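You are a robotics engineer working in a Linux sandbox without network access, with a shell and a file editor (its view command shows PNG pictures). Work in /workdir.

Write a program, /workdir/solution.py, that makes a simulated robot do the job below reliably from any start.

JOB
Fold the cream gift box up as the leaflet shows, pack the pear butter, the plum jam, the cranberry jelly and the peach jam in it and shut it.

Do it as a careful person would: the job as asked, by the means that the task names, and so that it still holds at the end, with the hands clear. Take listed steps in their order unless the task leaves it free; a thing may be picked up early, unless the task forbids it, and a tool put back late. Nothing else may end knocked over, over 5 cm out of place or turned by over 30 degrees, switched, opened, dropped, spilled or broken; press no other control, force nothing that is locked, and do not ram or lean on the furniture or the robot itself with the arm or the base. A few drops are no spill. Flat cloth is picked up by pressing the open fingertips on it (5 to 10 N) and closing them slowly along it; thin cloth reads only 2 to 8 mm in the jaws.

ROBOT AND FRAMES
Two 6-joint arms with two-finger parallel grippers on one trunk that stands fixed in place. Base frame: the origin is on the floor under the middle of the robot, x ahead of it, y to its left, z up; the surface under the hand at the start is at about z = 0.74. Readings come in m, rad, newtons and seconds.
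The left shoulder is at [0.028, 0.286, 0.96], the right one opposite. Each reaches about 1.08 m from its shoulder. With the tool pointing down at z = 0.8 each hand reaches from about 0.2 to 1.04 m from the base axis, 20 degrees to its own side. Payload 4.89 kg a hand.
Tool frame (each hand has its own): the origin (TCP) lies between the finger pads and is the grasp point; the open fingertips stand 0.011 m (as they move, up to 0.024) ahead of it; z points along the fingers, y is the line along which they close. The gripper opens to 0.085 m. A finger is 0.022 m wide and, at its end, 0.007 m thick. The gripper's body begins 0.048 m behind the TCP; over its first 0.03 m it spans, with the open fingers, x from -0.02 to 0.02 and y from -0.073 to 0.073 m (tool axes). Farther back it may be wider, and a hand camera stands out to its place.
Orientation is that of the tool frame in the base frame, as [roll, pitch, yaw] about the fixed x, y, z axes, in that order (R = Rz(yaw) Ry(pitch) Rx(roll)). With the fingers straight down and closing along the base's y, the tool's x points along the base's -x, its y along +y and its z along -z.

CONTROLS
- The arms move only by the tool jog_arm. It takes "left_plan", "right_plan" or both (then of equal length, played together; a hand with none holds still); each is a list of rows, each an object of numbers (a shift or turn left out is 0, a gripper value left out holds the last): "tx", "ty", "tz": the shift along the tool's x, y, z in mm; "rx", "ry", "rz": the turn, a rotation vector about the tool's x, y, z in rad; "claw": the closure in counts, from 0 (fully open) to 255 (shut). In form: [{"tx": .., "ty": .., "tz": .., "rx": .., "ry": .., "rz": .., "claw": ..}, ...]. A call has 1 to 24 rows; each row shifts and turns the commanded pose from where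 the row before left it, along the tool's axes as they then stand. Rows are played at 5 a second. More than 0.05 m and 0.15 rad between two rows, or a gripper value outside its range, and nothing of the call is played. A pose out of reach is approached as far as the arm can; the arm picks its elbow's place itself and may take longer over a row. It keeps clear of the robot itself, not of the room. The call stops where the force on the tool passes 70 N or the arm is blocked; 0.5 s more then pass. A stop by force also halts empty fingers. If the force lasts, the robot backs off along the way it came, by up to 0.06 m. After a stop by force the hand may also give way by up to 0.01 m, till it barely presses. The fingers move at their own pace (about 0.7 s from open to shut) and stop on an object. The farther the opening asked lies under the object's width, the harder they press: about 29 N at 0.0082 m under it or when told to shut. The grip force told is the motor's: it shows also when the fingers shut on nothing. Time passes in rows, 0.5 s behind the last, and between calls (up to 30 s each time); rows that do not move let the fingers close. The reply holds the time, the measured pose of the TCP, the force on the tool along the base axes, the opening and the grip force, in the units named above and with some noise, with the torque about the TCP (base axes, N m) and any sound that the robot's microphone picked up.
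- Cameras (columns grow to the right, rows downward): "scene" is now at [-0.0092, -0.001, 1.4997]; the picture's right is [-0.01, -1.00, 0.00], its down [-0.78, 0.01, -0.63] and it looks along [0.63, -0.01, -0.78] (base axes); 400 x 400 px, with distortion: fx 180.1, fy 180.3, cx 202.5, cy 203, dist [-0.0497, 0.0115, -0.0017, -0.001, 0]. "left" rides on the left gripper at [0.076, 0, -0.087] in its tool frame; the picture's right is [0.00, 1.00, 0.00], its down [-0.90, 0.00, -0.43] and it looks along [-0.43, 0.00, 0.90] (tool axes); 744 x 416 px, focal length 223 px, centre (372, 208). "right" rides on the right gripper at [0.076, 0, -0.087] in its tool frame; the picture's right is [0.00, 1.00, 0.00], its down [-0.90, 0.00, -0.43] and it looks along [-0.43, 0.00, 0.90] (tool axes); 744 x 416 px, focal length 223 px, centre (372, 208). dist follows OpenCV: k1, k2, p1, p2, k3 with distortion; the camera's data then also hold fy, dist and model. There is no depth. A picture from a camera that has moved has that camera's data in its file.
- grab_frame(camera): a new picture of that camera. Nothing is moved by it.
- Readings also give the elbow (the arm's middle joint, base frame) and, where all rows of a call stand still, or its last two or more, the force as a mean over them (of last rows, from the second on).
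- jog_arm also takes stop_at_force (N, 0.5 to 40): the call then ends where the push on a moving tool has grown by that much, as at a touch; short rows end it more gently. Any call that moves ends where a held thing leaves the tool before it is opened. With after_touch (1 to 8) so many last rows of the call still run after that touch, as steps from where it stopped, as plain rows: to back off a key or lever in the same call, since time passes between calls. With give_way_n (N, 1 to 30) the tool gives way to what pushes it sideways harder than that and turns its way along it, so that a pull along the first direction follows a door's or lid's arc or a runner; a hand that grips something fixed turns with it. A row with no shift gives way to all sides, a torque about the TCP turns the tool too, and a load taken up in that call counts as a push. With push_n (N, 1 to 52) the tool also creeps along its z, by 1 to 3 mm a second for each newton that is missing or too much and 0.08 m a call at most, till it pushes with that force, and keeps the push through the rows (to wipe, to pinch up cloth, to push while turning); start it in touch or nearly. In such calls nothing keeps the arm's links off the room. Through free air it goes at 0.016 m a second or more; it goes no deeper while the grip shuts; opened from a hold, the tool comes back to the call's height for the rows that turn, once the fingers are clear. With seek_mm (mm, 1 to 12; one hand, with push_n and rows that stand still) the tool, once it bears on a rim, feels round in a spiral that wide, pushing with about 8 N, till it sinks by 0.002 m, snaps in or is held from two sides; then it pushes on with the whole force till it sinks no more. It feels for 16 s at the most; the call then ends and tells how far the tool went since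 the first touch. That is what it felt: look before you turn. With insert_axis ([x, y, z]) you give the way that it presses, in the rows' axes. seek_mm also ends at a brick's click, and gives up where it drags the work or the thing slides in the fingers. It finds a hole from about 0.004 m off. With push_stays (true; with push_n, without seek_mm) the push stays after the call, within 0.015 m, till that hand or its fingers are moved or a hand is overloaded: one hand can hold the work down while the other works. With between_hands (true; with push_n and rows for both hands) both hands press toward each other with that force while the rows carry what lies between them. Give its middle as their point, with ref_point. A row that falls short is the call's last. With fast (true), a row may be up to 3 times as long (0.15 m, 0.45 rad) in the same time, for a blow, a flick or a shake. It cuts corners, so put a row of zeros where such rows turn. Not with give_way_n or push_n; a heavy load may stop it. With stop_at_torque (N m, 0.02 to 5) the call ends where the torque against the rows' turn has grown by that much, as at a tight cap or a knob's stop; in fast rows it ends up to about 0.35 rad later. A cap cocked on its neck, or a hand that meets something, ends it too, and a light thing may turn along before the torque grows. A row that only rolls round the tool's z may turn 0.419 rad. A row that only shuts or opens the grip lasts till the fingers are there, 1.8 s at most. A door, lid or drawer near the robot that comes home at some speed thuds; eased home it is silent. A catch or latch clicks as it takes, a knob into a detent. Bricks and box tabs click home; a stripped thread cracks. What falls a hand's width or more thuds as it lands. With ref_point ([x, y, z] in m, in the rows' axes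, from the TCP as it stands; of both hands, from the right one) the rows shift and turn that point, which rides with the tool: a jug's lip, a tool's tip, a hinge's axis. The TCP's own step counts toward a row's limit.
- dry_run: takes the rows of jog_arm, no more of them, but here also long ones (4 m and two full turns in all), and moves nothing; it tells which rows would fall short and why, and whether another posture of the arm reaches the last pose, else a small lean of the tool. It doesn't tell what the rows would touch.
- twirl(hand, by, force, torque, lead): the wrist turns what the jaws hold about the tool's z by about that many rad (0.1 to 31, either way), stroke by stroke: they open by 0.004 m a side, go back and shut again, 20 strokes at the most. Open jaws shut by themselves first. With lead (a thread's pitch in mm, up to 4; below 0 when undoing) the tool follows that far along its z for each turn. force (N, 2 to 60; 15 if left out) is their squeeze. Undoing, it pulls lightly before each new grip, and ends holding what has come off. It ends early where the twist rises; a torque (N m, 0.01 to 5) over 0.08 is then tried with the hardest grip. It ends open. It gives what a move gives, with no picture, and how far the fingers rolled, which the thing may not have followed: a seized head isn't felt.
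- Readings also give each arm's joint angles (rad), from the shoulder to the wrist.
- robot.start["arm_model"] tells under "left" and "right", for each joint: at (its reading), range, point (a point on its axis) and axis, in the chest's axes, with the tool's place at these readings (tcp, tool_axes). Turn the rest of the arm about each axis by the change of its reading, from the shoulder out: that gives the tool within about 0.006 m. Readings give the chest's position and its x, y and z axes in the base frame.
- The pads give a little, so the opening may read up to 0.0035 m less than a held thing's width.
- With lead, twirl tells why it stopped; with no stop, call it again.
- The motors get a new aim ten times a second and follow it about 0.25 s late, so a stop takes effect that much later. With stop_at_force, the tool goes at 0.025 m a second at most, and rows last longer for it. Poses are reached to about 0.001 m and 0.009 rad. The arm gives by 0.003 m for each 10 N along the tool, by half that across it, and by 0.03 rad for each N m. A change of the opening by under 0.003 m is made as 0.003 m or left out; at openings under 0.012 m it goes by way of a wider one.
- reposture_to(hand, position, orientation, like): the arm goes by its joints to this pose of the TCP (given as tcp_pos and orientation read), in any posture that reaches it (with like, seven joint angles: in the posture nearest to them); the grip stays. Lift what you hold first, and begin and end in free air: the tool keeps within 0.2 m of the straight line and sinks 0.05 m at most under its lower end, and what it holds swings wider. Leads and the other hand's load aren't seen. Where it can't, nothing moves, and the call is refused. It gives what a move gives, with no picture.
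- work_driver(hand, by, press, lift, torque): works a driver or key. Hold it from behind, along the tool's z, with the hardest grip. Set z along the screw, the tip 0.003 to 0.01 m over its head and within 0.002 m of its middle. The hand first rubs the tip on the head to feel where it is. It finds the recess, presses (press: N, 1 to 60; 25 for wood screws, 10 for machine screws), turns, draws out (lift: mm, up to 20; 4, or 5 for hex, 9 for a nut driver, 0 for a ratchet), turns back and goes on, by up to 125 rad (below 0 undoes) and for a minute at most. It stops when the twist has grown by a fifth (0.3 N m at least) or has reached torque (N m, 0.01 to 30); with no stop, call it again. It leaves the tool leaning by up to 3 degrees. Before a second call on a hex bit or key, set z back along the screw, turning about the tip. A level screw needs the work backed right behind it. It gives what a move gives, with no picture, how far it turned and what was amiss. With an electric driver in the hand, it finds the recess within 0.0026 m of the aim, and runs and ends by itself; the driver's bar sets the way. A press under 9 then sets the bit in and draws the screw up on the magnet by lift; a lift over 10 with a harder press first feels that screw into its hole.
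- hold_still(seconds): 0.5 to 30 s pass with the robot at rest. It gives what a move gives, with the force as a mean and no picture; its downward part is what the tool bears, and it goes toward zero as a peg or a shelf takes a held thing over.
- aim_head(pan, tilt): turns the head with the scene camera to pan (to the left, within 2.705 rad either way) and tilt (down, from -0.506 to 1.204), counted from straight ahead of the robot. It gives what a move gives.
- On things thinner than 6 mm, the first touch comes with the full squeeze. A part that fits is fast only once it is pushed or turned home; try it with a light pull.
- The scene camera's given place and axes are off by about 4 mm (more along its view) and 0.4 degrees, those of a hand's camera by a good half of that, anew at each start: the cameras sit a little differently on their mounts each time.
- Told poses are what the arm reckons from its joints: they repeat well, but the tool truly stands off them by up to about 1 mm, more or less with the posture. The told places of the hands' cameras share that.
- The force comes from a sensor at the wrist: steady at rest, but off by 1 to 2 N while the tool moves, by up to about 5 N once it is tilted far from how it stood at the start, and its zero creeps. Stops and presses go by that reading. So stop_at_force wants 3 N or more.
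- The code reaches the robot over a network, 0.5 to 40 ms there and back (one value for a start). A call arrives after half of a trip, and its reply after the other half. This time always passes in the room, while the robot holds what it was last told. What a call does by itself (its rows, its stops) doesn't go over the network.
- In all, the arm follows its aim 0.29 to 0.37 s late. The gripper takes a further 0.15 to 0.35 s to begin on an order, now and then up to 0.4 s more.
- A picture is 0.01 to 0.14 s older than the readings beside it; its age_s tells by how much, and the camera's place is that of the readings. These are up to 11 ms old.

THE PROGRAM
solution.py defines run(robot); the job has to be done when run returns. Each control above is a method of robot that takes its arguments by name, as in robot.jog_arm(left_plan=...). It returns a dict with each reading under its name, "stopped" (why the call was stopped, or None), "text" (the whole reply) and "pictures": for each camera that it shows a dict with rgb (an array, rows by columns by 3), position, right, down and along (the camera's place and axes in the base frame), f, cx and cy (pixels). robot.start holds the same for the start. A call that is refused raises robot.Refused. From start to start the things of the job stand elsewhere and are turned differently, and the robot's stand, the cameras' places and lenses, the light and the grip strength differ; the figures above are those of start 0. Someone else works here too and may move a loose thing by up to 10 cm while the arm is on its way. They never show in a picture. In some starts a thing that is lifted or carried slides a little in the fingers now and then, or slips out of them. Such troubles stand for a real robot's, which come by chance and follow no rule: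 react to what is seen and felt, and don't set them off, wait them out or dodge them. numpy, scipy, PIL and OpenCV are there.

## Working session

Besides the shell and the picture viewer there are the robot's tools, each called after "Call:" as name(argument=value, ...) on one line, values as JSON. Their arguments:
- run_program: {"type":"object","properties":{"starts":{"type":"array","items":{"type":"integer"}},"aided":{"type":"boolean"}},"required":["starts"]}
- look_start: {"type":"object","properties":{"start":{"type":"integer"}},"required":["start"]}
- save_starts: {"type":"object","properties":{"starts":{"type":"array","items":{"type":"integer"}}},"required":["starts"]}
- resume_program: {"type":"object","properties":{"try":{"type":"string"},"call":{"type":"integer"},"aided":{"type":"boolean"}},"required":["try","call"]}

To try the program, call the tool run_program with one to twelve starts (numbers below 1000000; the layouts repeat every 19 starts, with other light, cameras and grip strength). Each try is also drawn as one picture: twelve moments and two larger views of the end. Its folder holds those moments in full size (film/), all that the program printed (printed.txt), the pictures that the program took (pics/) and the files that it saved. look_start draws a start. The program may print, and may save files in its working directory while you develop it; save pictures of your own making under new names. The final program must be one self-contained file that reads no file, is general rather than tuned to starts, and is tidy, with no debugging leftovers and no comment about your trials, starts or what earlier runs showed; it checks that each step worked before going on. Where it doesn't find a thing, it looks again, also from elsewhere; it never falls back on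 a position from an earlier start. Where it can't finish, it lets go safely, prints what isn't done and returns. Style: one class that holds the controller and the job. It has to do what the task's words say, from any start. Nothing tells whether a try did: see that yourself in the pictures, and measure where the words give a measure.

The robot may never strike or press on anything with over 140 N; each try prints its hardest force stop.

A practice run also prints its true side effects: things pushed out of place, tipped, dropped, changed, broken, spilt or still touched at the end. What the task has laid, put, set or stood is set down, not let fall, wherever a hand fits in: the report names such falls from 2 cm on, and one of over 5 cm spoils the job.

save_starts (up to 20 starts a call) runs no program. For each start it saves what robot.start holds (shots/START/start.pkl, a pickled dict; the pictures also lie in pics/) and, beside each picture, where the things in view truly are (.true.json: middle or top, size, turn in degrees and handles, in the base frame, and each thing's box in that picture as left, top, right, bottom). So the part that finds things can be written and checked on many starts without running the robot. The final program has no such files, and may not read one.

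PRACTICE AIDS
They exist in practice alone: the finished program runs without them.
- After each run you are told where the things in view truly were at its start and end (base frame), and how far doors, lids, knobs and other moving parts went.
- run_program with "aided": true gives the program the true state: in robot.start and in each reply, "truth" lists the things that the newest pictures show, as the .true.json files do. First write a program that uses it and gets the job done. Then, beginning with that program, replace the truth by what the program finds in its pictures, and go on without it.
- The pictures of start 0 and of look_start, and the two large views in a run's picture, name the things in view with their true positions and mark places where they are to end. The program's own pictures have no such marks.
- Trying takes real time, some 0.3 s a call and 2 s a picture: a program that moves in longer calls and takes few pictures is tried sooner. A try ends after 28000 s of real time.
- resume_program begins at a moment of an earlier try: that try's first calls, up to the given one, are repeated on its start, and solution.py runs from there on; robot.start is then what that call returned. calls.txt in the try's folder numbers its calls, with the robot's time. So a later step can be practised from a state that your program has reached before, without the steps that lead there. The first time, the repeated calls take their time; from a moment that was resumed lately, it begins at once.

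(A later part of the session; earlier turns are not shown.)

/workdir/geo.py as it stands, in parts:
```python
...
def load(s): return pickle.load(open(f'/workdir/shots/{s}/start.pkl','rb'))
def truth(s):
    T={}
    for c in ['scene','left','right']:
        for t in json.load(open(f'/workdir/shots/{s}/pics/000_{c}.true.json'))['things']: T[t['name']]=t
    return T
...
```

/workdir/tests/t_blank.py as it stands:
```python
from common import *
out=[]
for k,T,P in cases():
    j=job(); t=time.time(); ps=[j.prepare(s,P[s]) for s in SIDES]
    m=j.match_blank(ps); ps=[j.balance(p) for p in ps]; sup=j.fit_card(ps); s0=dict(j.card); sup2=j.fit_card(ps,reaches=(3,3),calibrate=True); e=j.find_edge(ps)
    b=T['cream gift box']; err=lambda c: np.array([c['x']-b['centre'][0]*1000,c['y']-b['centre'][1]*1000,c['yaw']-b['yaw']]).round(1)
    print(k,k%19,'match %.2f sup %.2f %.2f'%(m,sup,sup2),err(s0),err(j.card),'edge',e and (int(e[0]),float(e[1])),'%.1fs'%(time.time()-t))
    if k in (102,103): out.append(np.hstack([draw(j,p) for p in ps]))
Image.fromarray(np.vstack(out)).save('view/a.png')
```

View /workdir/runs/031_start9/film.png

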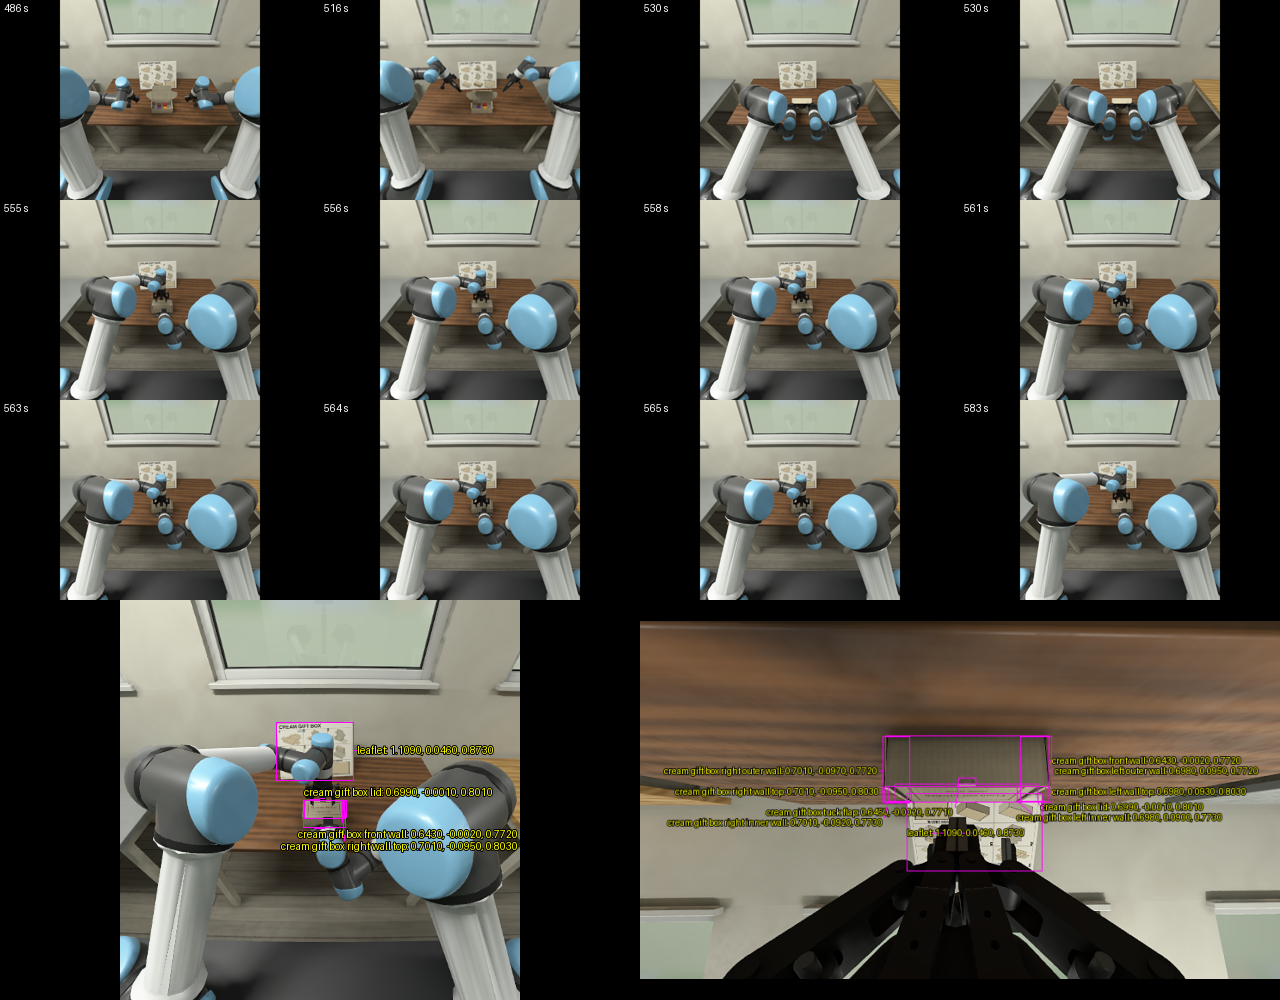

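```bash
cd /workdir; cat runs/025_start9/printed.txt | cut -c1-230; cat runs/022_start9/printed.txt | cut -c1-230; cat runs/020_start9/printed.txt | cut -c1-230 | head -50; cat runs/031_start9/printed.txt | cut -c1-230
```

```text
[5] roll | l -72.7,-18.1,49.3 F -1.9,-0.5,-0.9 g60.1 | bw=90 fw=89 lbe=90 lfe=90 liw=3 low=90 lwt=69 rfe=90 riw=92 row=90 rwt=88 | box 0,0,1 -89.0 
[7] roll | l -74.2,-17.9,40.5 F -3.8,0.1,-0.8 g46.9 | liw=7 lwt=95 | box 1,-0,1 -89.0 
[10] roll | l -79.4,-17.7,14.6 F -0.2,0.1,0.3 g32.3 | liw=46 lwt=103 rwt=89 | box 1,-0,1 -89.0 
[12] roll | l -90.0,-16.8,15.4 F 6.9,-0.7,8.2 g14.3 | liw=87 low=89 lwt=84 | box 0,1,1 -89.0 
[13] lock | l -92.5,-17.3,15.3 F 1.2,-1.4,7.9 g6.4 | r 94.9,-18.5,24.1 F 0.8,-0.1,-0.5 g6.4 | fw=88 liw=107 low=90 lwt=74 rwt=88 | box 1,-0,1 -89.0 
[21] free | l -93.3,-17.4,105.3 F -0.1,-0.1,0.2 | r 94.4,-18.0,104.7 F 0.6,-0.0,-0.7 | liw=96 lwt=83 tf=1 | box 1,-0,1 -89.0 
[4] deep | r 79.8,-18.0,16.7 F 0.0,0.1,-0.5 g38.5 | bw=91 fw=90 lbe=-13 lfe=-13 lwt=-1 l=1 riw=51 row=89 rwt=93 | box 0,0,1 -89.0 
[6] pinch 155 0.7 | r 85.6,-18.2,12.5 F -0.2,0.0,-0.5 g27.9 | riw=57 row=90 rwt=100 | box 0,0,1 -89.0 
[8] pinch 165 3.3 | r 87.8,-17.9,12.2 F -5.6,0.1,1.5 g20.0 | riw=65 row=89 rwt=99 | box 0,0,1 -89.0 
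[11] pinch 172 1.3 | r 90.4,-17.5,12.4 F 3.4,-0.1,-0.4 g12.8 | fw=89 riw=94 row=90 rwt=86 | box 0,0,1 -89.0 
[13] pinch 0.2 | r 92.8,-17.2,12.1 F 0.4,-0.3,-0.3 g7.9 | bw=90 riw=92 rwt=87 | box -1,0,1 -89.0 
   NOTE 14 heard: click, click
[15] pinch 29.5 | r 92.7,-17.2,12.1 F 0.5,0.2,-0.4 g6.4 | rwt=88 | box -1,0,1 -89.0 
[4] press | l 0.4,45.1,-9.9 F -0.3,-2.5,10.3 g79.6 |  | box 0,0,1 -94.0 
[7] dragged | l -0.1,45.5,-12.5 F -1.0,2.8,8.1 g80.7 |  | box 5,27,1 -91.0 
[11] press | l -0.1,45.3,-10.0 F -1.3,-3.6,12.0 g80.3 |  | box 0,0,1 -91.0 
[12] dragged | l -0.0,47.5,-10.5 F 0.4,3.7,8.7 g80.1 |  | box 2,4,1 -90.0 
[17] seesaw | l -0.0,-85.5,-9.6 F -0.8,-0.4,0.4 | r 115.8,242.6,20.2 F -0.2,-2.8,-3.3 | bw=-1 | box 0,0,4 -90.0 11
[18] under | l -0.0,-85.4,-9.6 F -0.5,-0.2,0.6 | r 66.4,237.7,14.4 F -0.3,-2.9,-3.8 |  | box 0,0,4 -90.0 12
[20] released | l -54.9,-5.3,40.4 F -0.4,-0.6,-0.3 | r 66.2,237.8,14.4 F 0.2,-2.5,-4.0 |  | box -0,-1,3 -90.0 10
[26] press | l -54.7,-4.5,2.0 F -1.1,-2.1,19.9 | bw=9 l=6 | box -1,-1,1 -90.0 
[27] 90 | l -54.8,-4.1,2.0 F -1.4,-0.5,19.9 | r 66.7,68.4,185.4 F -0.3,-1.6,-4.2 | bw=84 l=9 tf=2 | box -1,0,1 -89.0 
[28] back | l -54.8,-4.1,2.0 F -1.5,-1.1,20.3 | r 66.2,228.4,70.5 F -0.3,-2.8,-3.2 | bw=32 l=0 tf=1 | box -1,0,1 -89.0 
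[35] press | l -184.3,29.9,2.0 F -0.4,-2.1,18.6 |  | box 0,0,1 -89.0 
[38] top | l -184.3,30.0,2.0 F -0.5,-1.4,18.1 | r 67.4,13.8,32.3 F -1.1,4.9,6.7 | bw=148 lbe=-12 liw=1 lwt=-1 l=2 rbe=-12 | box -0,-1,1 -90.0 
[40] back | l -184.5,30.0,2.1 F -0.0,-2.4,20.8 | r 66.4,135.5,167.2 F -0.1,-2.6,-3.8 | bw=152 lbe=-13 l=1 rbe=-13 | box -0,-2,1 -90.0 
[49] press | l -69.7,19.9,7.3 F -0.8,-1.0,19.2 | bw=92 | box 0,0,1 -90.0 
[50] under | l -69.8,19.9,7.3 F -0.2,-1.4,19.0 | r 35.2,-119.5,-30.3 F -0.2,-2.2,-0.7 |  | box 0,0,1 -90.0 
[52] 130 | l -69.8,20.5,7.3 F -0.2,0.5,18.3 | r 36.0,-32.1,38.7 F -0.5,-4.0,-0.8 | fw=127 | box 0,2,1 -89.0 
[53] top | l -69.8,20.5,7.3 F -0.6,0.9,17.9 | r 35.3,-17.5,25.2 F -0.0,-6.3,6.4 | fw=148 lfe=-21 rfe=-21 | box 0,2,1 -89.0 
[55] back | l -70.0,20.4,7.2 F -0.7,-1.6,21.8 | r 60.8,-120.0,89.8 F -0.4,-2.0,-1.6 | fw=90 lfe=-13 rfe=-13 | box 0,3,1 -89.0 
[56] walls | l -70.0,20.4,7.2 F -0.7,-1.6,21.8 | r 60.8,-120.0,89.8 F -0.4,-2.0,-1.6 |  | box 0,3,1 -89.0 
[59] ear top | r 66.9,-29.9,14.7 F 0.7,-0.5,-2.1 | fw=84 rfe=152 | box 0,0,1 -88.0 
[60] ear back | r 175.3,-26.6,85.0 F -0.4,-1.6,-2.8 |  | box 0,0,1 -89.0 
[63] ear top | r 66.1,30.8,14.9 F 0.4,-2.5,-1.9 | bw=83 rbe=150 rfe=88 | box 0,0,1 -89.0 
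[64] ear back | r 173.8,24.9,85.3 F -0.3,-1.8,-3.2 |  | box 0,0,1 -89.0 
[71] press | l 124.7,-8.0,3.1 F -0.9,-1.7,18.5 | fw=83 rbe=85 | box -0,-1,1 -88.0 
[74] elbow | r 147.0,-8.4,44.1 F 0.8,-2.2,-3.1 | riw=10 rwt=97 | box -0,-1,1 -88.0 
[83] press | l -45.0,9.7,4.9 F -1.5,-2.3,19.6 | riw=1 rwt=53 | box -0,-1,1 -89.0 
[85] outer | r 100.1,-8.7,47.5 F 0.9,-2.4,-3.6 | rbe=89 rfe=89 row=88 rwt=50 | box -0,-1,1 -89.0 
[86] back | r 183.4,-18.8,73.4 F 0.1,-2.1,-4.0 g57.6 | rfe=88 row=47 | box -0,-1,1 -89.0 
[90] back in | r 77.7,66.1,45.1 F 0.2,-1.1,-4.4 | bw=92 row=46 | box -0,-1,1 -89.0 
[92] back free | r 230.3,99.3,119.3 F -0.2,-2.1,-4.4 |  | box -0,-1,1 -89.0 
[95] front in | r 35.5,-65.8,45.7 F -0.0,-2.6,-1.2 | fw=92 rfe=89 riw=0 | box -0,-1,1 -89.0 
[97] front free | r 199.7,-80.7,109.6 F -0.1,-1.7,-1.4 | fw=90 liw=0 | box -0,-1,1 -89.0 
[101] roll | r 70.4,-19.1,48.5 F 1.0,-1.6,-2.5 g64.5 | bw=91 riw=4 row=88 rwt=72 | box -0,-1,1 -89.0 
[103] roll | r 74.0,-18.7,39.1 F 1.9,-0.4,-1.8 g46.9 | rbe=90 rfe=90 riw=7 row=90 rwt=97 | box -1,-1,1 -89.0 
[105] roll | r 81.3,-19.0,34.3 F -0.2,0.0,-1.3 g28.8 | riw=32 rwt=103 | box -1,-1,1 -89.0 
[107] roll | r 88.1,-19.0,32.8 F -2.4,1.4,-0.4 g14.7 | riw=61 rwt=102 | box -1,-1,1 -89.0 
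[109] roll | r 89.9,-19.0,33.5 F -9.7,1.4,1.2 g14.1 | riw=65 row=89 rwt=100 | box -0,-1,1 -89.0 
[5] finger | l -5.7,36.4,93.6 F -0.3,-0.1,0.5 g76.8 | r 88.0,-9.9,86.1 F 0.4,-5.4,0.1 g2.0 | bw=91 fw=89 lfe=90 liw=91 llw=88 low=90 lwt=89 l=38 rbe=90 rfe=90 riw=91 rlw=90 row=90 rwt=89 tf=46 | box 1,-0,1 -89.0 
[8] off | l -5.7,36.7,93.4 F -0.4,0.7,0.7 g76.8 | r 87.8,-56.6,101.9 F 0.4,-4.8,-2.0 g16.7 | fw=90 llw=87 l=35 rlw=87 | box 1,-0,1 -89.0 
[11] lid 53 | l -6.0,26.6,83.7 F 0.0,1.5,2.8 g76.8 | r 10.6,-116.9,141.1 F 0.3,-3.2,-1.0 | llw=88 l=51 rlw=88 | box 1,-0,1 -89.0 
[13] tuck half | l -5.9,26.4,83.0 F 0.1,-0.3,0.7 g76.8 | r 10.7,-49.5,84.8 F 0.2,-6.0,1.0 | l=54 tf=113 | box 1,-1,1 -89.0 
[16] tuck in | l -6.0,25.4,81.2 F -0.7,0.7,0.5 g76.8 | r 10.7,-47.5,82.6 F 0.5,-5.7,-0.4 | tf=117 | box 1,-0,1 -89.0 
[18] entered | l -5.9,22.5,76.7 F -1.0,2.5,5.3 g77.2 | r 11.0,-51.0,77.1 F 0.5,-5.5,-0.9 | l=60 tf=115 | box 1,-0,1 -89.0 
[20] B off | l -5.8,21.8,75.8 F -0.7,1.5,3.2 g76.8 | r 10.5,-136.7,112.1 F 0.6,-3.3,-1.5 | fw=89 l=62 tf=105 | box 1,-1,1 -89.0 
[22] down | l -5.8,19.1,69.3 F -0.2,0.3,3.5 g77.2 | llw=89 l=70 tf=103 | box 1,-1,1 -89.0 
[24] down | l -6.1,13.9,61.4 F 0.0,1.4,2.1 g76.8 | l=80 tf=98 | box 1,-1,1 -89.0 
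[26] down | l -5.7,9.9,56.4 F -0.5,1.7,2.2 g76.8 | l=86 tf=94 | box 1,-2,1 -89.0 
[29] down | l -5.2,-34.1,55.8 F -0.4,0.2,0.8 g76.8 | l=88 tf=92 | box 1,-2,1 -89.0 
[31] down | l -5.3,-35.1,53.2 F -0.4,0.8,2.5 g76.8 | l=89 tf=91 | box 1,-2,1 -89.0 
[33] down | l -5.2,-35.0,51.9 F -0.5,-0.2,2.4 g76.8 | l=90 tf=90 | box 1,-2,1 -89.0 
[35] down | l -5.2,-35.2,50.4 F -0.3,-0.2,2.2 g76.8 | l=91 tf=89 | box 1,-2,1 -89.0 
[40] end | l -5.3,-35.6,112.5 F -0.2,-0.3,-0.3 g76.8 | r 10.4,-136.6,112.2 F 0.4,-3.2,-1.5 |  | box 1,-2,1 -89.0 
```

```bash
cd /workdir/tests; python t_blank.py | head -8; python t_jar.py | cut -c1-200
```

```text
100 5 match 0.89 sup 0.92 0.99 [ 0.1 -0.3  0.5] [3.3 0.5 0.4] edge (524, 0.0) 0.4s
101 6 match 0.88 sup 0.98 0.98 [ 0.4 -0.9  0.1] [ 0.2 -0.3  0.1] edge (520, 0.0) 0.3s
102 7 match 0.82 sup 0.91 0.98 [-0.4  5.5  0.3] [-1.9  0.8  0.5] edge (568, 0.0) 0.4s
103 8 match 0.84 sup 0.94 0.98 [-1.  -1.6 -0.2] [-1.8 -1.1 -0.1] edge (568, -0.25) 0.4s
104 9 match 0.82 sup 0.94 0.98 [4.2 2.4 0.4] [3.  1.8 0.3] edge (524, -0.25) 0.4s
105 10 match 0.88 sup 0.96 0.98 [ 1.9  0.7 -0.1] [ 0.6 -0.2  0. ] edge (569, 0.25) 0.3s
0 0 match 0.75 sup 0.90 0.98 [-1.7  2.3 -0. ] [-1.2 -0.8 -0.3] edge (567, 0.25) 0.4s
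1 1 match 0.79 sup 0.98 0.98 [ 2.  -0.5  0.3] [1.6 0.3 0.4] edge (571, 0.0) 0.3s
100 e(524, 0.0) | pear 0.16 k0 d2 | plum 0.45 k1 d3 | FALSE 0.31 k0 @824,-218 | cran 0.37 k2 d4 | peac 0.53 k3 d3 | FALSE 0.15 k0 @614,298
101 e(520, 0.0) | pear 0.34 k0 d5 | plum 0.42 k1 d4 | FALSE 0.14 k0 @542,358 | cran 0.40 k2 d2 | peac 0.50 k3 d1 | FALSE 0.16 k0 @869,286
102 e(568, 0.0) | pear 0.37 k0 d2 | plum 0.47 k1 d2 | FALSE 0.30 k0 @653,-377 | cran 0.36 k2 d2 | peac 0.51 k3 d2 | FALSE 0.28 k0 @584,-239
103 e(568, -0.25) | pear 0.39 k0 d4 | plum 0.47 k1 d4 | FALSE 0.20 k0 @587,244 | peac 0.52 k3 d3 | FALSE 0.24 k0 @587,-176
104 e(524, -0.25) | pear 0.46 k0 d4 | plum 0.46 k1 d6 | FALSE 0.15 k0 @545,289 | peac 0.53 k3 d5 | FALSE 0.17 k0 @545,-206
105 e(569, 0.25) | pear 0.33 k0 d2 | plum 0.49 k1 d1 | FALSE 0.17 k0 @587,286 | cran 0.42 k2 d4 | peac 0.54 k3 d1 | FALSE 0.20 k0 @587,-197
0 e(567, 0.25) | FALSE 0.27 k3 @578,238 | cran 0.33 k2 d2 | FALSE 0.19 k0 @854,127
1 e(571, 0.0) | pear 0.34 k0 d3 | plum 0.34 k1 d2 | FALSE 0.33 k0 @716,-287 | FALSE 0.17 k0 @590,-86
2 e(566, 0.5) | FALSE 0.28 k0 @575,214 | cran 0.31 k2 d3 | FALSE 0.14 k0 @932,118
3 e(569, -0.25) | FALSE 0.18 k0 @704,229 | FALSE 0.13 k0 @803,184
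4 e(520, 0.0) | pear 0.36 k0 d1 | plum 0.45 k1 d3 | FALSE 0.30 k0 @749,-389 | FALSE 0.20 k0 @539,-278
5 e(517, 0.0) | pear 0.19 k0 d1 | plum 0.42 k1 d3 | FALSE 0.35 k0 @809,-194 | FALSE 0.23 k0 @533,-86
6 e(518, 0.0) | plum 0.46 k1 d1 | FALSE 0.13 k0 @632,-224 | peac 0.50 k3 d1 | FALSE 0.23 k0 @536,-71
7 e(567, 0.0) | FALSE 0.26 k0 @575,166 | FALSE 0.29 k0 @581,-254
8 e(567, -0.25) | FALSE 0.27 k0 @578,133 | FALSE 0.30 k0 @581,-263
9 e(520, 0.0) | FALSE 0.19 k0 @536,328 | FALSE 0.17 k0 @674,-257
10 e(565, 0.0) | FALSE 0.26 k0 @581,313 | FALSE 0.26 k0 @575,-188
11 e(519, 0.0) | FALSE 0.19 k0 @533,313 | FALSE 0.15 k0 @539,-149
12 e(522, -0.25) | FALSE 0.18 k0 @1007,-194 | FALSE 0.22 k0 @539,-212
13 e(522, 0.0) | pear 0.29 k0 d0 | FALSE 0.15 k2 @764,-266 | peac 0.51 k3 d3 | FALSE 0.19 k0 @542,-131
14 e(522, -0.25) | pear 0.25 k0 d5 | FALSE 0.16 k0 @647,166 | cran 0.40 k2 d2 | FALSE 0.19 k0 @848,187
15 e(521, 0.0) | pear 0.32 k0 d5 | FALSE 0.23 k0 @536,340 | peac 0.50 k3 d4 | FALSE 0.18 k0 @779,-554
16 e(567, 0.5) | FALSE 0.20 k3 @569,286 | cran 0.33 k2 d2 | peac 0.52 k3 d2 | FALSE 0.20 k0 @902,229
17 e(571, 0.0) | pear 0.21 k0 d2 | plum 0.47 k1 d3 | FALSE 0.15 k0 @803,-158 | cran 0.29 k2 d2 | FALSE 0.14 k0 @593,-98
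18 e(520, 0.0) | pear 0.23 k0 d2 | FALSE 0.16 k0 @599,-254 | cran 0.08 k2 d7 | peac 0.53 k3 d2 | FALSE 0.16 k2 @749,169
200 e(567, 0.0) | pear 0.32 k0 d6 | FALSE 0.18 k0 @809,-221 | FALSE 0.24 k0 @584,-209
201 e(519, 0.0) | pear 0.37 k0 d1 | plum 0.42 k1 d4 | FALSE 0.15 k0 @674,-368 | cran 0.41 k2 d1 | FALSE 0.18 k0 @683,250
202 e(523, 0.0) | FALSE 0.31 k0 @782,-272 | FALSE 0.17 k0 @731,349
203 e(522, 0.0) | pear 0.33 k0 d0 | FALSE 0.13 k0 @725,256 | peac 0.49 k3 d3 | FALSE 0.14 k0 @545,-131
204 e(520, 0.25) | pear 0.27 k0 d4 | FALSE 0.23 k0 @533,247 | cran 0.37 k2 d1 | FALSE 0.18 k0 @845,175
205 e(516, -0.25) | pear 0.29 k0 d3 | plum 0.41 k1 d3 | FALSE 0.15 k0 @584,289 | FALSE 0.23 k0 @530,-125
206 e(566, 0.0) | FALSE 0.26 k0 @578,187 | cran 0.34 k2 d1 | peac 0.52 k3 d2 | FALSE 0.18 k0 @896,220
207 e(568, 0.0) | pear 0.19 k0 d4 | plum 0.45 k1 d4 | FALSE 0.14 k0 @803,-161 | cran 0.29 k2 d2 | FALSE 0.13 k0 @590,-188
208 e(518, 0.0) | FALSE 0.22 k0 @530,193 | cran 0.28 k2 d3 | peac 0.41 k3 d2 | FALSE 0.17 k0 @785,160
209 e(566, 0.0) | FALSE 0.29 k0 @575,268 | cran 0.37 k2 d3 | FALSE 0.26 k0 @584,-251
210 e(567, 0.0) | plum 0.43 k1 d1 | FALSE 0.28 k0 @704,-284 | FALSE 0.21 k0 @581,-278
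211 e(570, -0.25) | FALSE 0.19 k0 @587,232 | cran 0.39 k2 d4 | FALSE 0.27 k0 @581,-329
212 e(570, 0.0) | FALSE 0.15 k0 @590,403 | FALSE 0.25 k0 @896,346
213 e(522, 0.25) | pear 0.32 k0 d3 | plum 0.32 k1 d3 | FALSE 0.23 k0 @752,-392 | FALSE 0.07 k0 @548,-320
214 e(520, 0.0) | plum 0.37 k1 d3 | FALSE 0.32 k0 @821,-200 | cran 0.05 k2 d8 | FALSE 0.17 k0 @539,-92
215 e(519, 0.0) | plum 0.48 k1 d1 | FALSE 0.25 k3 @596,-236 | cran 0.39 k2 d2 | peac 0.52 k3 d1 | FALSE 0.21 k0 @869,286
216 e(569, -0.25) | pear 0.34 k0 d1 | plum 0.46 k1 d1 | FALSE 0.26 k0 @650,-371 | peac 0.52 k3 d3 | FALSE 0.25 k0 @584,-254
217 e(568, 0.0) | pear 0.38 k0 d2 | plum 0.36 k1 d5 | FALSE 0.19 k0 @587,307 | FALSE 0.13 k0 @593,-185
218 e(523, 0.25) | plum 0.48 k1 d3 | FALSE 0.19 k0 @749,-236 | FALSE 0.16 k0 @824,238
219 e(570, 0.0) | pear 0.18 k0 d4 | FALSE 0.21 k3 @815,-224 | FALSE 0.24 k0 @584,-179
pear butter R [ 90. 113. 128. 143. 159.] R/G [1.18 1.23 1.38 1.46 1.49] G/B [1.14 1.18 1.37 1.5  1.57] warm [0.37 0.4  0.41 0.42 0.45]
plum jam R [ 86. 115. 134. 147. 153.] R/G [1.21 1.29 1.4  1.52 1.57] G/B [0.52 0.54 0.62 0.7  0.74] warm [2.31 2.5  2.84 3.56 4.12]
cranberry jelly R [149. 165. 183. 193. 197.] R/G [2.05 2.12 2.81 3.05 3.15] G/B [1.01 1.04 1.09 1.13 1.2 ] warm [0.01 0.03 0.04 0.06 0.1 ]
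peach jam R [204. 213. 219. 234. 237.] R/G [1.21 1.28 1.41 1.48 1.49] G/B [1.4  1.49 1.84 2.28 2.41] warm [0.46 0.51 0.54 0.57 0.59]
```

View /workdir/view/a.png

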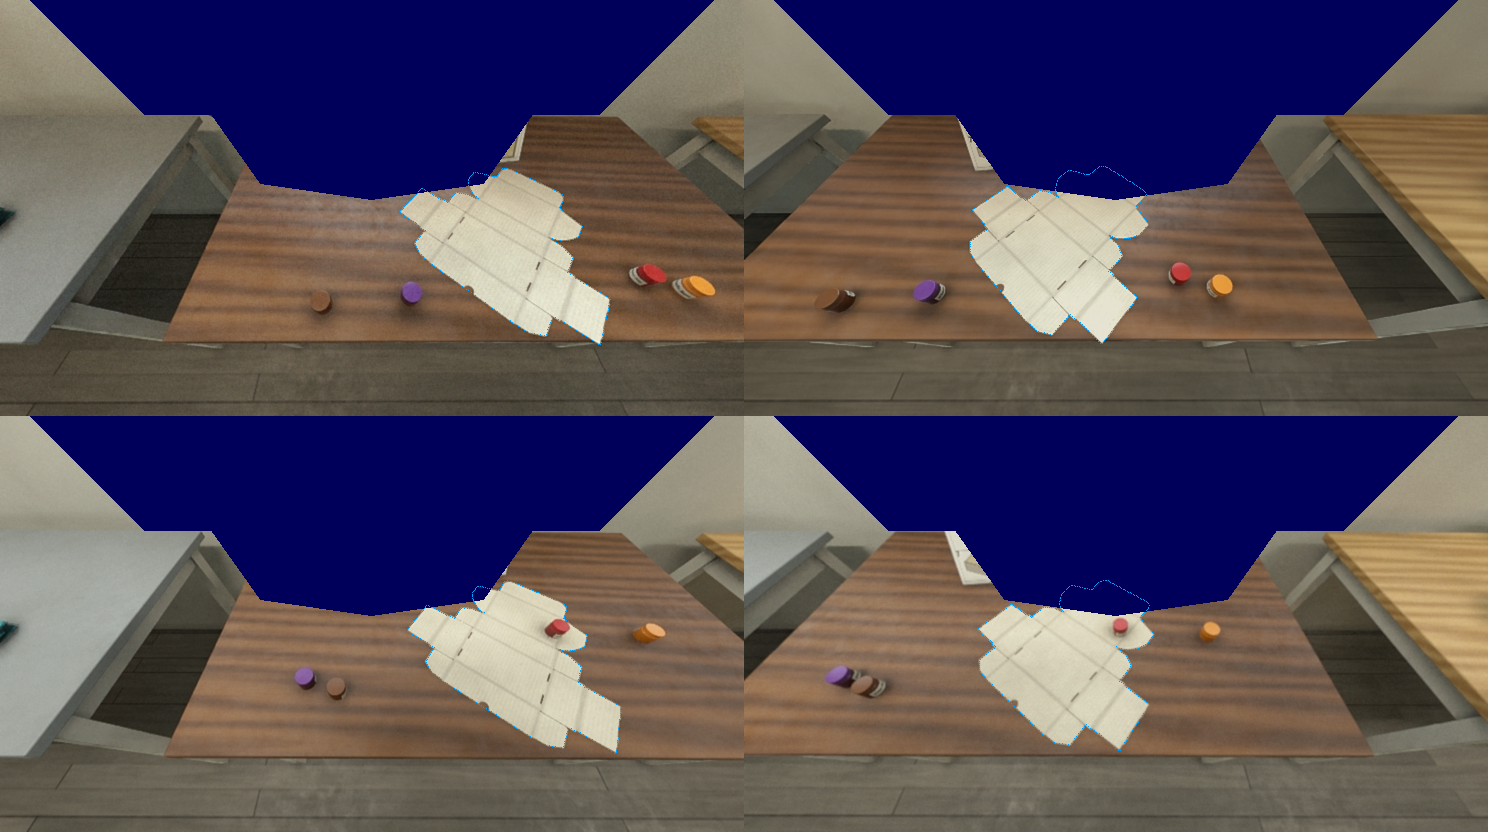

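```bash
cd /workdir; python - <<'E'
from geo import *
for k in range(19):
    T=truth(k); b=T['cream gift box']
    print(k,'box',np.round(np.array(b['centre'][:2])*1000),b['yaw'],{n[:4]:tuple(int(v*1000) for v in T[n]['centre'][:2]) for n in T if 'gift' not in n})
E
ls runs/027_start9/pics runs/028_start9/pics
```

```text
0 box [728. -51.] -121.0 {'pear': (838, 172), 'plum': (696, 325), 'cran': (625, -306), 'peac': (841, -299)}
1 box [708.  53.] -80.0 {'pear': (731, 348), 'plum': (610, 310), 'cran': (829, -287), 'peac': (721, -340)}
2 box [ 747. -149.] -69.0 {'pear': (764, 345), 'plum': (977, 115), 'cran': (637, -413), 'peac': (764, -446)}
3 box [717.  41.] -115.0 {'pear': (916, 381), 'plum': (811, 269), 'cran': (892, -279), 'peac': (777, -367)}
4 box [ 664. -123.] -95.0 {'pear': (653, 338), 'plum': (601, 222), 'cran': (767, -444), 'peac': (834, -356)}
5 box [657.  34.] -78.0 {'pear': (562, 263), 'plum': (617, 338), 'cran': (667, -317), 'peac': (842, -255)}
6 box [748.  66.] -151.0 {'pear': (855, 331), 'plum': (587, 333), 'cran': (710, -330), 'peac': (608, -280)}
7 box [750. -59.] -131.0 {'pear': (634, 313), 'plum': (649, 141), 'cran': (685, -350), 'peac': (660, -424)}
8 box [755. -80.] -127.0 {'pear': (690, 292), 'plum': (712, 359), 'cran': (841, -232), 'peac': (830, -449)}
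9 box [714. -12.] -94.0 {'pear': (808, 287), 'plum': (698, 325), 'cran': (938, -223), 'peac': (758, -276)}
10 box [745.  62.] -28.0 {'pear': (665, 287), 'plum': (780, 411), 'cran': (706, -196), 'peac': (832, -261)}
11 box [707.  52.] -134.0 {'pear': (670, 370), 'plum': (663, 292), 'cran': (657, -422), 'peac': (699, -253)}
12 box [694.  44.] -111.0 {'pear': (770, 362), 'plum': (818, 200), 'cran': (731, -286), 'peac': (798, -326)}
13 box [661.  15.] -108.0 {'pear': (569, 217), 'plum': (880, 262), 'cran': (769, -308), 'peac': (653, -270)}
14 box [672. -27.] -108.0 {'pear': (577, 205), 'plum': (828, 226), 'cran': (721, -275), 'peac': (915, -321)}
15 box [692. 137.] -79.0 {'pear': (590, 495), 'plum': (713, 383), 'cran': (745, -168), 'peac': (657, -279)}
16 box [ 754. -113.] -87.0 {'pear': (890, 276), 'plum': (903, 106), 'cran': (645, -498), 'peac': (634, -407)}
17 box [685.  50.] -64.0 {'pear': (630, 294), 'plum': (705, 399), 'cran': (618, -222), 'peac': (813, -204)}
18 box [639.  35.] -100.0 {'pear': (647, 288), 'plum': (764, 208), 'cran': (692, -392), 'peac': (603, -295)}
runs/027_start9/pics:
220_left.json
220_left.png
227_right.json
227_right.png
228_scene.json
228_scene.png
230_left.json
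230_left.png
239_left.json
239_left.png
249_right.json
249_right.png
259_right.json
259_right.png
268_right.json
268_right.png
273_scene.json
273_scene.png
275_scene.json
275_scene.png

runs/028_start9/pics:
221_left.json
221_left.png
227_right.json
227_right.png
228_scene.json
228_scene.png
231_left.json
231_left.png
241_left.json
241_left.png
250_right.json
250_right.png
256_right.json
256_right.png
258_right.json
258_right.png
268_right.json
268_right.png
276_right.json
276_right.png
277_scene.json
277_scene.png
```

```bash
cd /workdir; ls -l --time-style=full-iso runs/032_start10*/printed.txt runs/032_start10*/solution.py runs/032_start10*/pics/003_left.png | awk '{print $7,$9}'; nproc; python - <<'E'
from geo import *
print(sorted({truth(k)['cream gift box']['centre'][2] for k in list(range(19))+list(range(200,220))}))
print(truth(3)['cream gift box'],truth(3)['pear butter'])
for k in (0,3,7,11,200,205): 
    s=load(k); print(k,s['left_tcp_pos'],s['right_tcp_pos'],s['left_orientation'],s['chest position'],[ (t['centre'],t.get('size'),t.get('yaw')) for n,t in truth(k).items() if n=='leaflet'])
import cv2
a=cv2.imread('runs/028_start9/pics/231_left.png'); b=cv2.imread('runs/031_start9/pics/297_left.png'); c=cv2.imread('runs/031_start9/pics/296_right.png'); d=cv2.imread('runs/028_start9/pics/276_right.png')
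for im in (a,b,c,d):
    for x in np.arange(-1.6,1.61,0.2): cv2.line(im,(int(372+223*x),0),(int(372+223*x),416),(0,255,0) if abs(x)<.01 else (0,110,0),1)
    for y in np.arange(-0.8,0.81,0.2): cv2.line(im,(0,int(208+223*y)),(744,int(208+223*y)),(0,255,0) if abs(y)<.01 else (0,110,0),1)
cv2.imwrite('view/a.png',np.vstack([np.hstack([a,b]),np.hstack([c,d])]))
E
```

```text
00:00:00.000000000 runs/032_start100/pics/003_left.png
17:37:15.746144134 runs/032_start100/printed.txt
17:37:15.484193674 runs/032_start100/solution.py
00:00:00.000000000 runs/032_start101/pics/003_left.png
17:36:51.722582319 runs/032_start101/printed.txt
17:36:51.393343673 runs/032_start101/solution.py
00:00:00.000000000 runs/032_start102/pics/003_left.png
17:36:51.593450556 runs/032_start102/printed.txt
17:36:51.284917426 runs/032_start102/solution.py
00:00:00.000000000 runs/032_start103/pics/003_left.png
17:36:44.342365130 runs/032_start103/printed.txt
17:36:44.059932098 runs/032_start103/solution.py
00:00:00.000000000 runs/032_start104/pics/003_left.png
17:37:09.111032146 runs/032_start104/printed.txt
17:37:08.829991065 runs/032_start104/solution.py
00:00:00.000000000 runs/032_start105/pics/003_left.png
17:36:51.943386657 runs/032_start105/printed.txt
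17:36:51.563407715 runs/032_start105/solution.py
2
[0.741]
{'name': 'cream gift box', 'centre': [0.717, 0.041, 0.741], 'size': [0.191, 0.112, 0.002], 'yaw': -115.0, 'tilt': 0, 'foot_top_z': [0.74, 0.742], 'box': [614, 264, 720, 325]} {'name': 'pear butter', 'centre': [0.916, 0.381, 0.758], 'size': [0.038, 0.038, 0.036], 'yaw': 136.0, 'tilt': 0, 'foot_top_z': [0.74, 0.776]}
0 [0.5345, 0.1694, 1.0259] [0.6636, -0.4043, 1.0487] [-3.141, 0.0, 3.142] [0.0, 0.0001, 0.9598] []
3 [0.6619, 0.3231, 1.0375] [0.4005, -0.6065, 1.0131] [3.142, 0.0, -3.142] [0.0001, 0.0001, 0.9601] []
7 [0.5452, 0.1298, 0.9803] [0.5624, -0.3312, 1.0267] [3.14, -0.002, -3.14] [-0.0001, -0.0, 0.96] []
11 [0.5301, 0.1813, 1.0805] [0.5649, -0.2747, 0.9746] [3.141, 0.0, 3.141] [0.0, 0.0, 0.9601] []
200 [0.6224, 0.263, 0.9763] [0.5928, -0.24, 0.9932] [-3.141, 0.0, -3.14] [0.0001, -0.0001, 0.9599] []
205 [0.6383, 0.3326, 1.055] [0.542, -0.1443, 1.0445] [3.142, 0.0, 3.14] [0.0, -0.0, 0.9599] [][ WARN:0@0.054] global loadsave.cpp:275 findDecoder imread_('runs/031_start9/pics/297_left.png'): can't open/read file: check file path/integrity
[ WARN:0@0.054] global loadsave.cpp:275 findDecoder imread_('runs/031_start9/pics/296_right.png'): can't open/read file: check file path/integrity
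Traceback (most recent call last):
  File "<stdin>", line 11, in <module>
ValueError: all the input arrays must have same number of dimensions, but the array at index 0 has 3 dimension(s) and the array at index 1 has 1 dimension(s)
```

View /workdir/view/a.png

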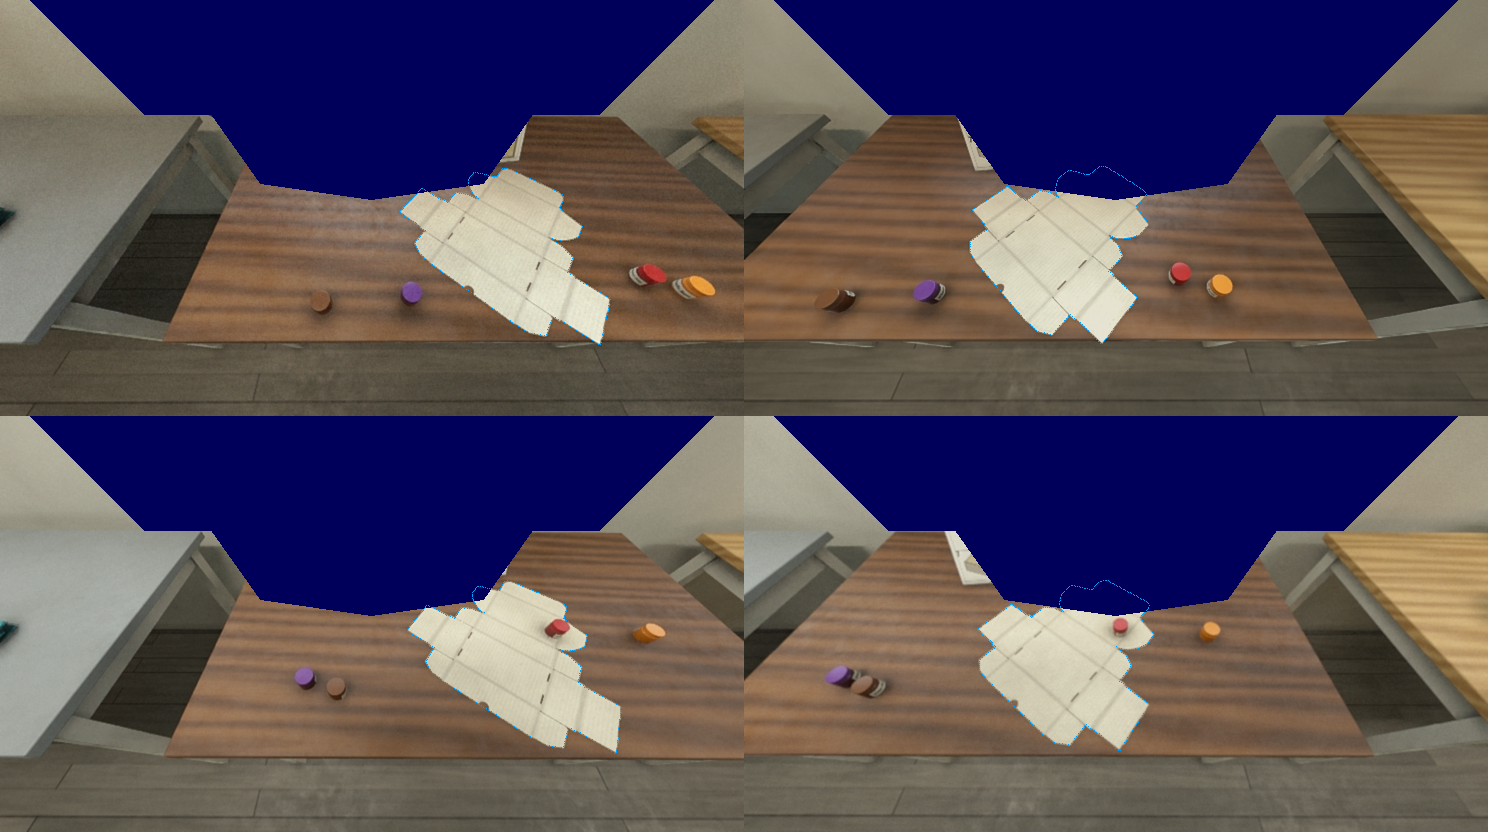

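```bash
cd /workdir; ls runs/031_start9/pics | grep png | tail -5; python - <<'E'
import cv2,glob,numpy as np
a=cv2.imread('runs/028_start9/pics/231_left.png'); b=cv2.imread('runs/032_start101/pics/003_left.png'); c=cv2.imread(sorted(glob.glob('runs/031_start9/pics/*right.png'))[-1]); d=cv2.imread('runs/028_start9/pics/276_right.png')
for im in (a,b,c,d):
    for x in np.arange(-1.6,1.61,0.2): cv2.line(im,(int(372+223*x),0),(int(372+223*x),416),(0,255,0) if abs(x)<.01 else (0,110,0),1)
    for y in np.arange(-0.8,0.81,0.2): cv2.line(im,(0,int(208+223*y)),(744,int(208+223*y)),(0,255,0) if abs(y)<.01 else (0,110,0),1)
cv2.imwrite('view/a.png',np.vstack([np.hstack([a,b]),np.hstack([c,d])]))
E
```

```text
335_scene.png
337_scene.png
339_scene.png
343_right.png
344_left.png
```

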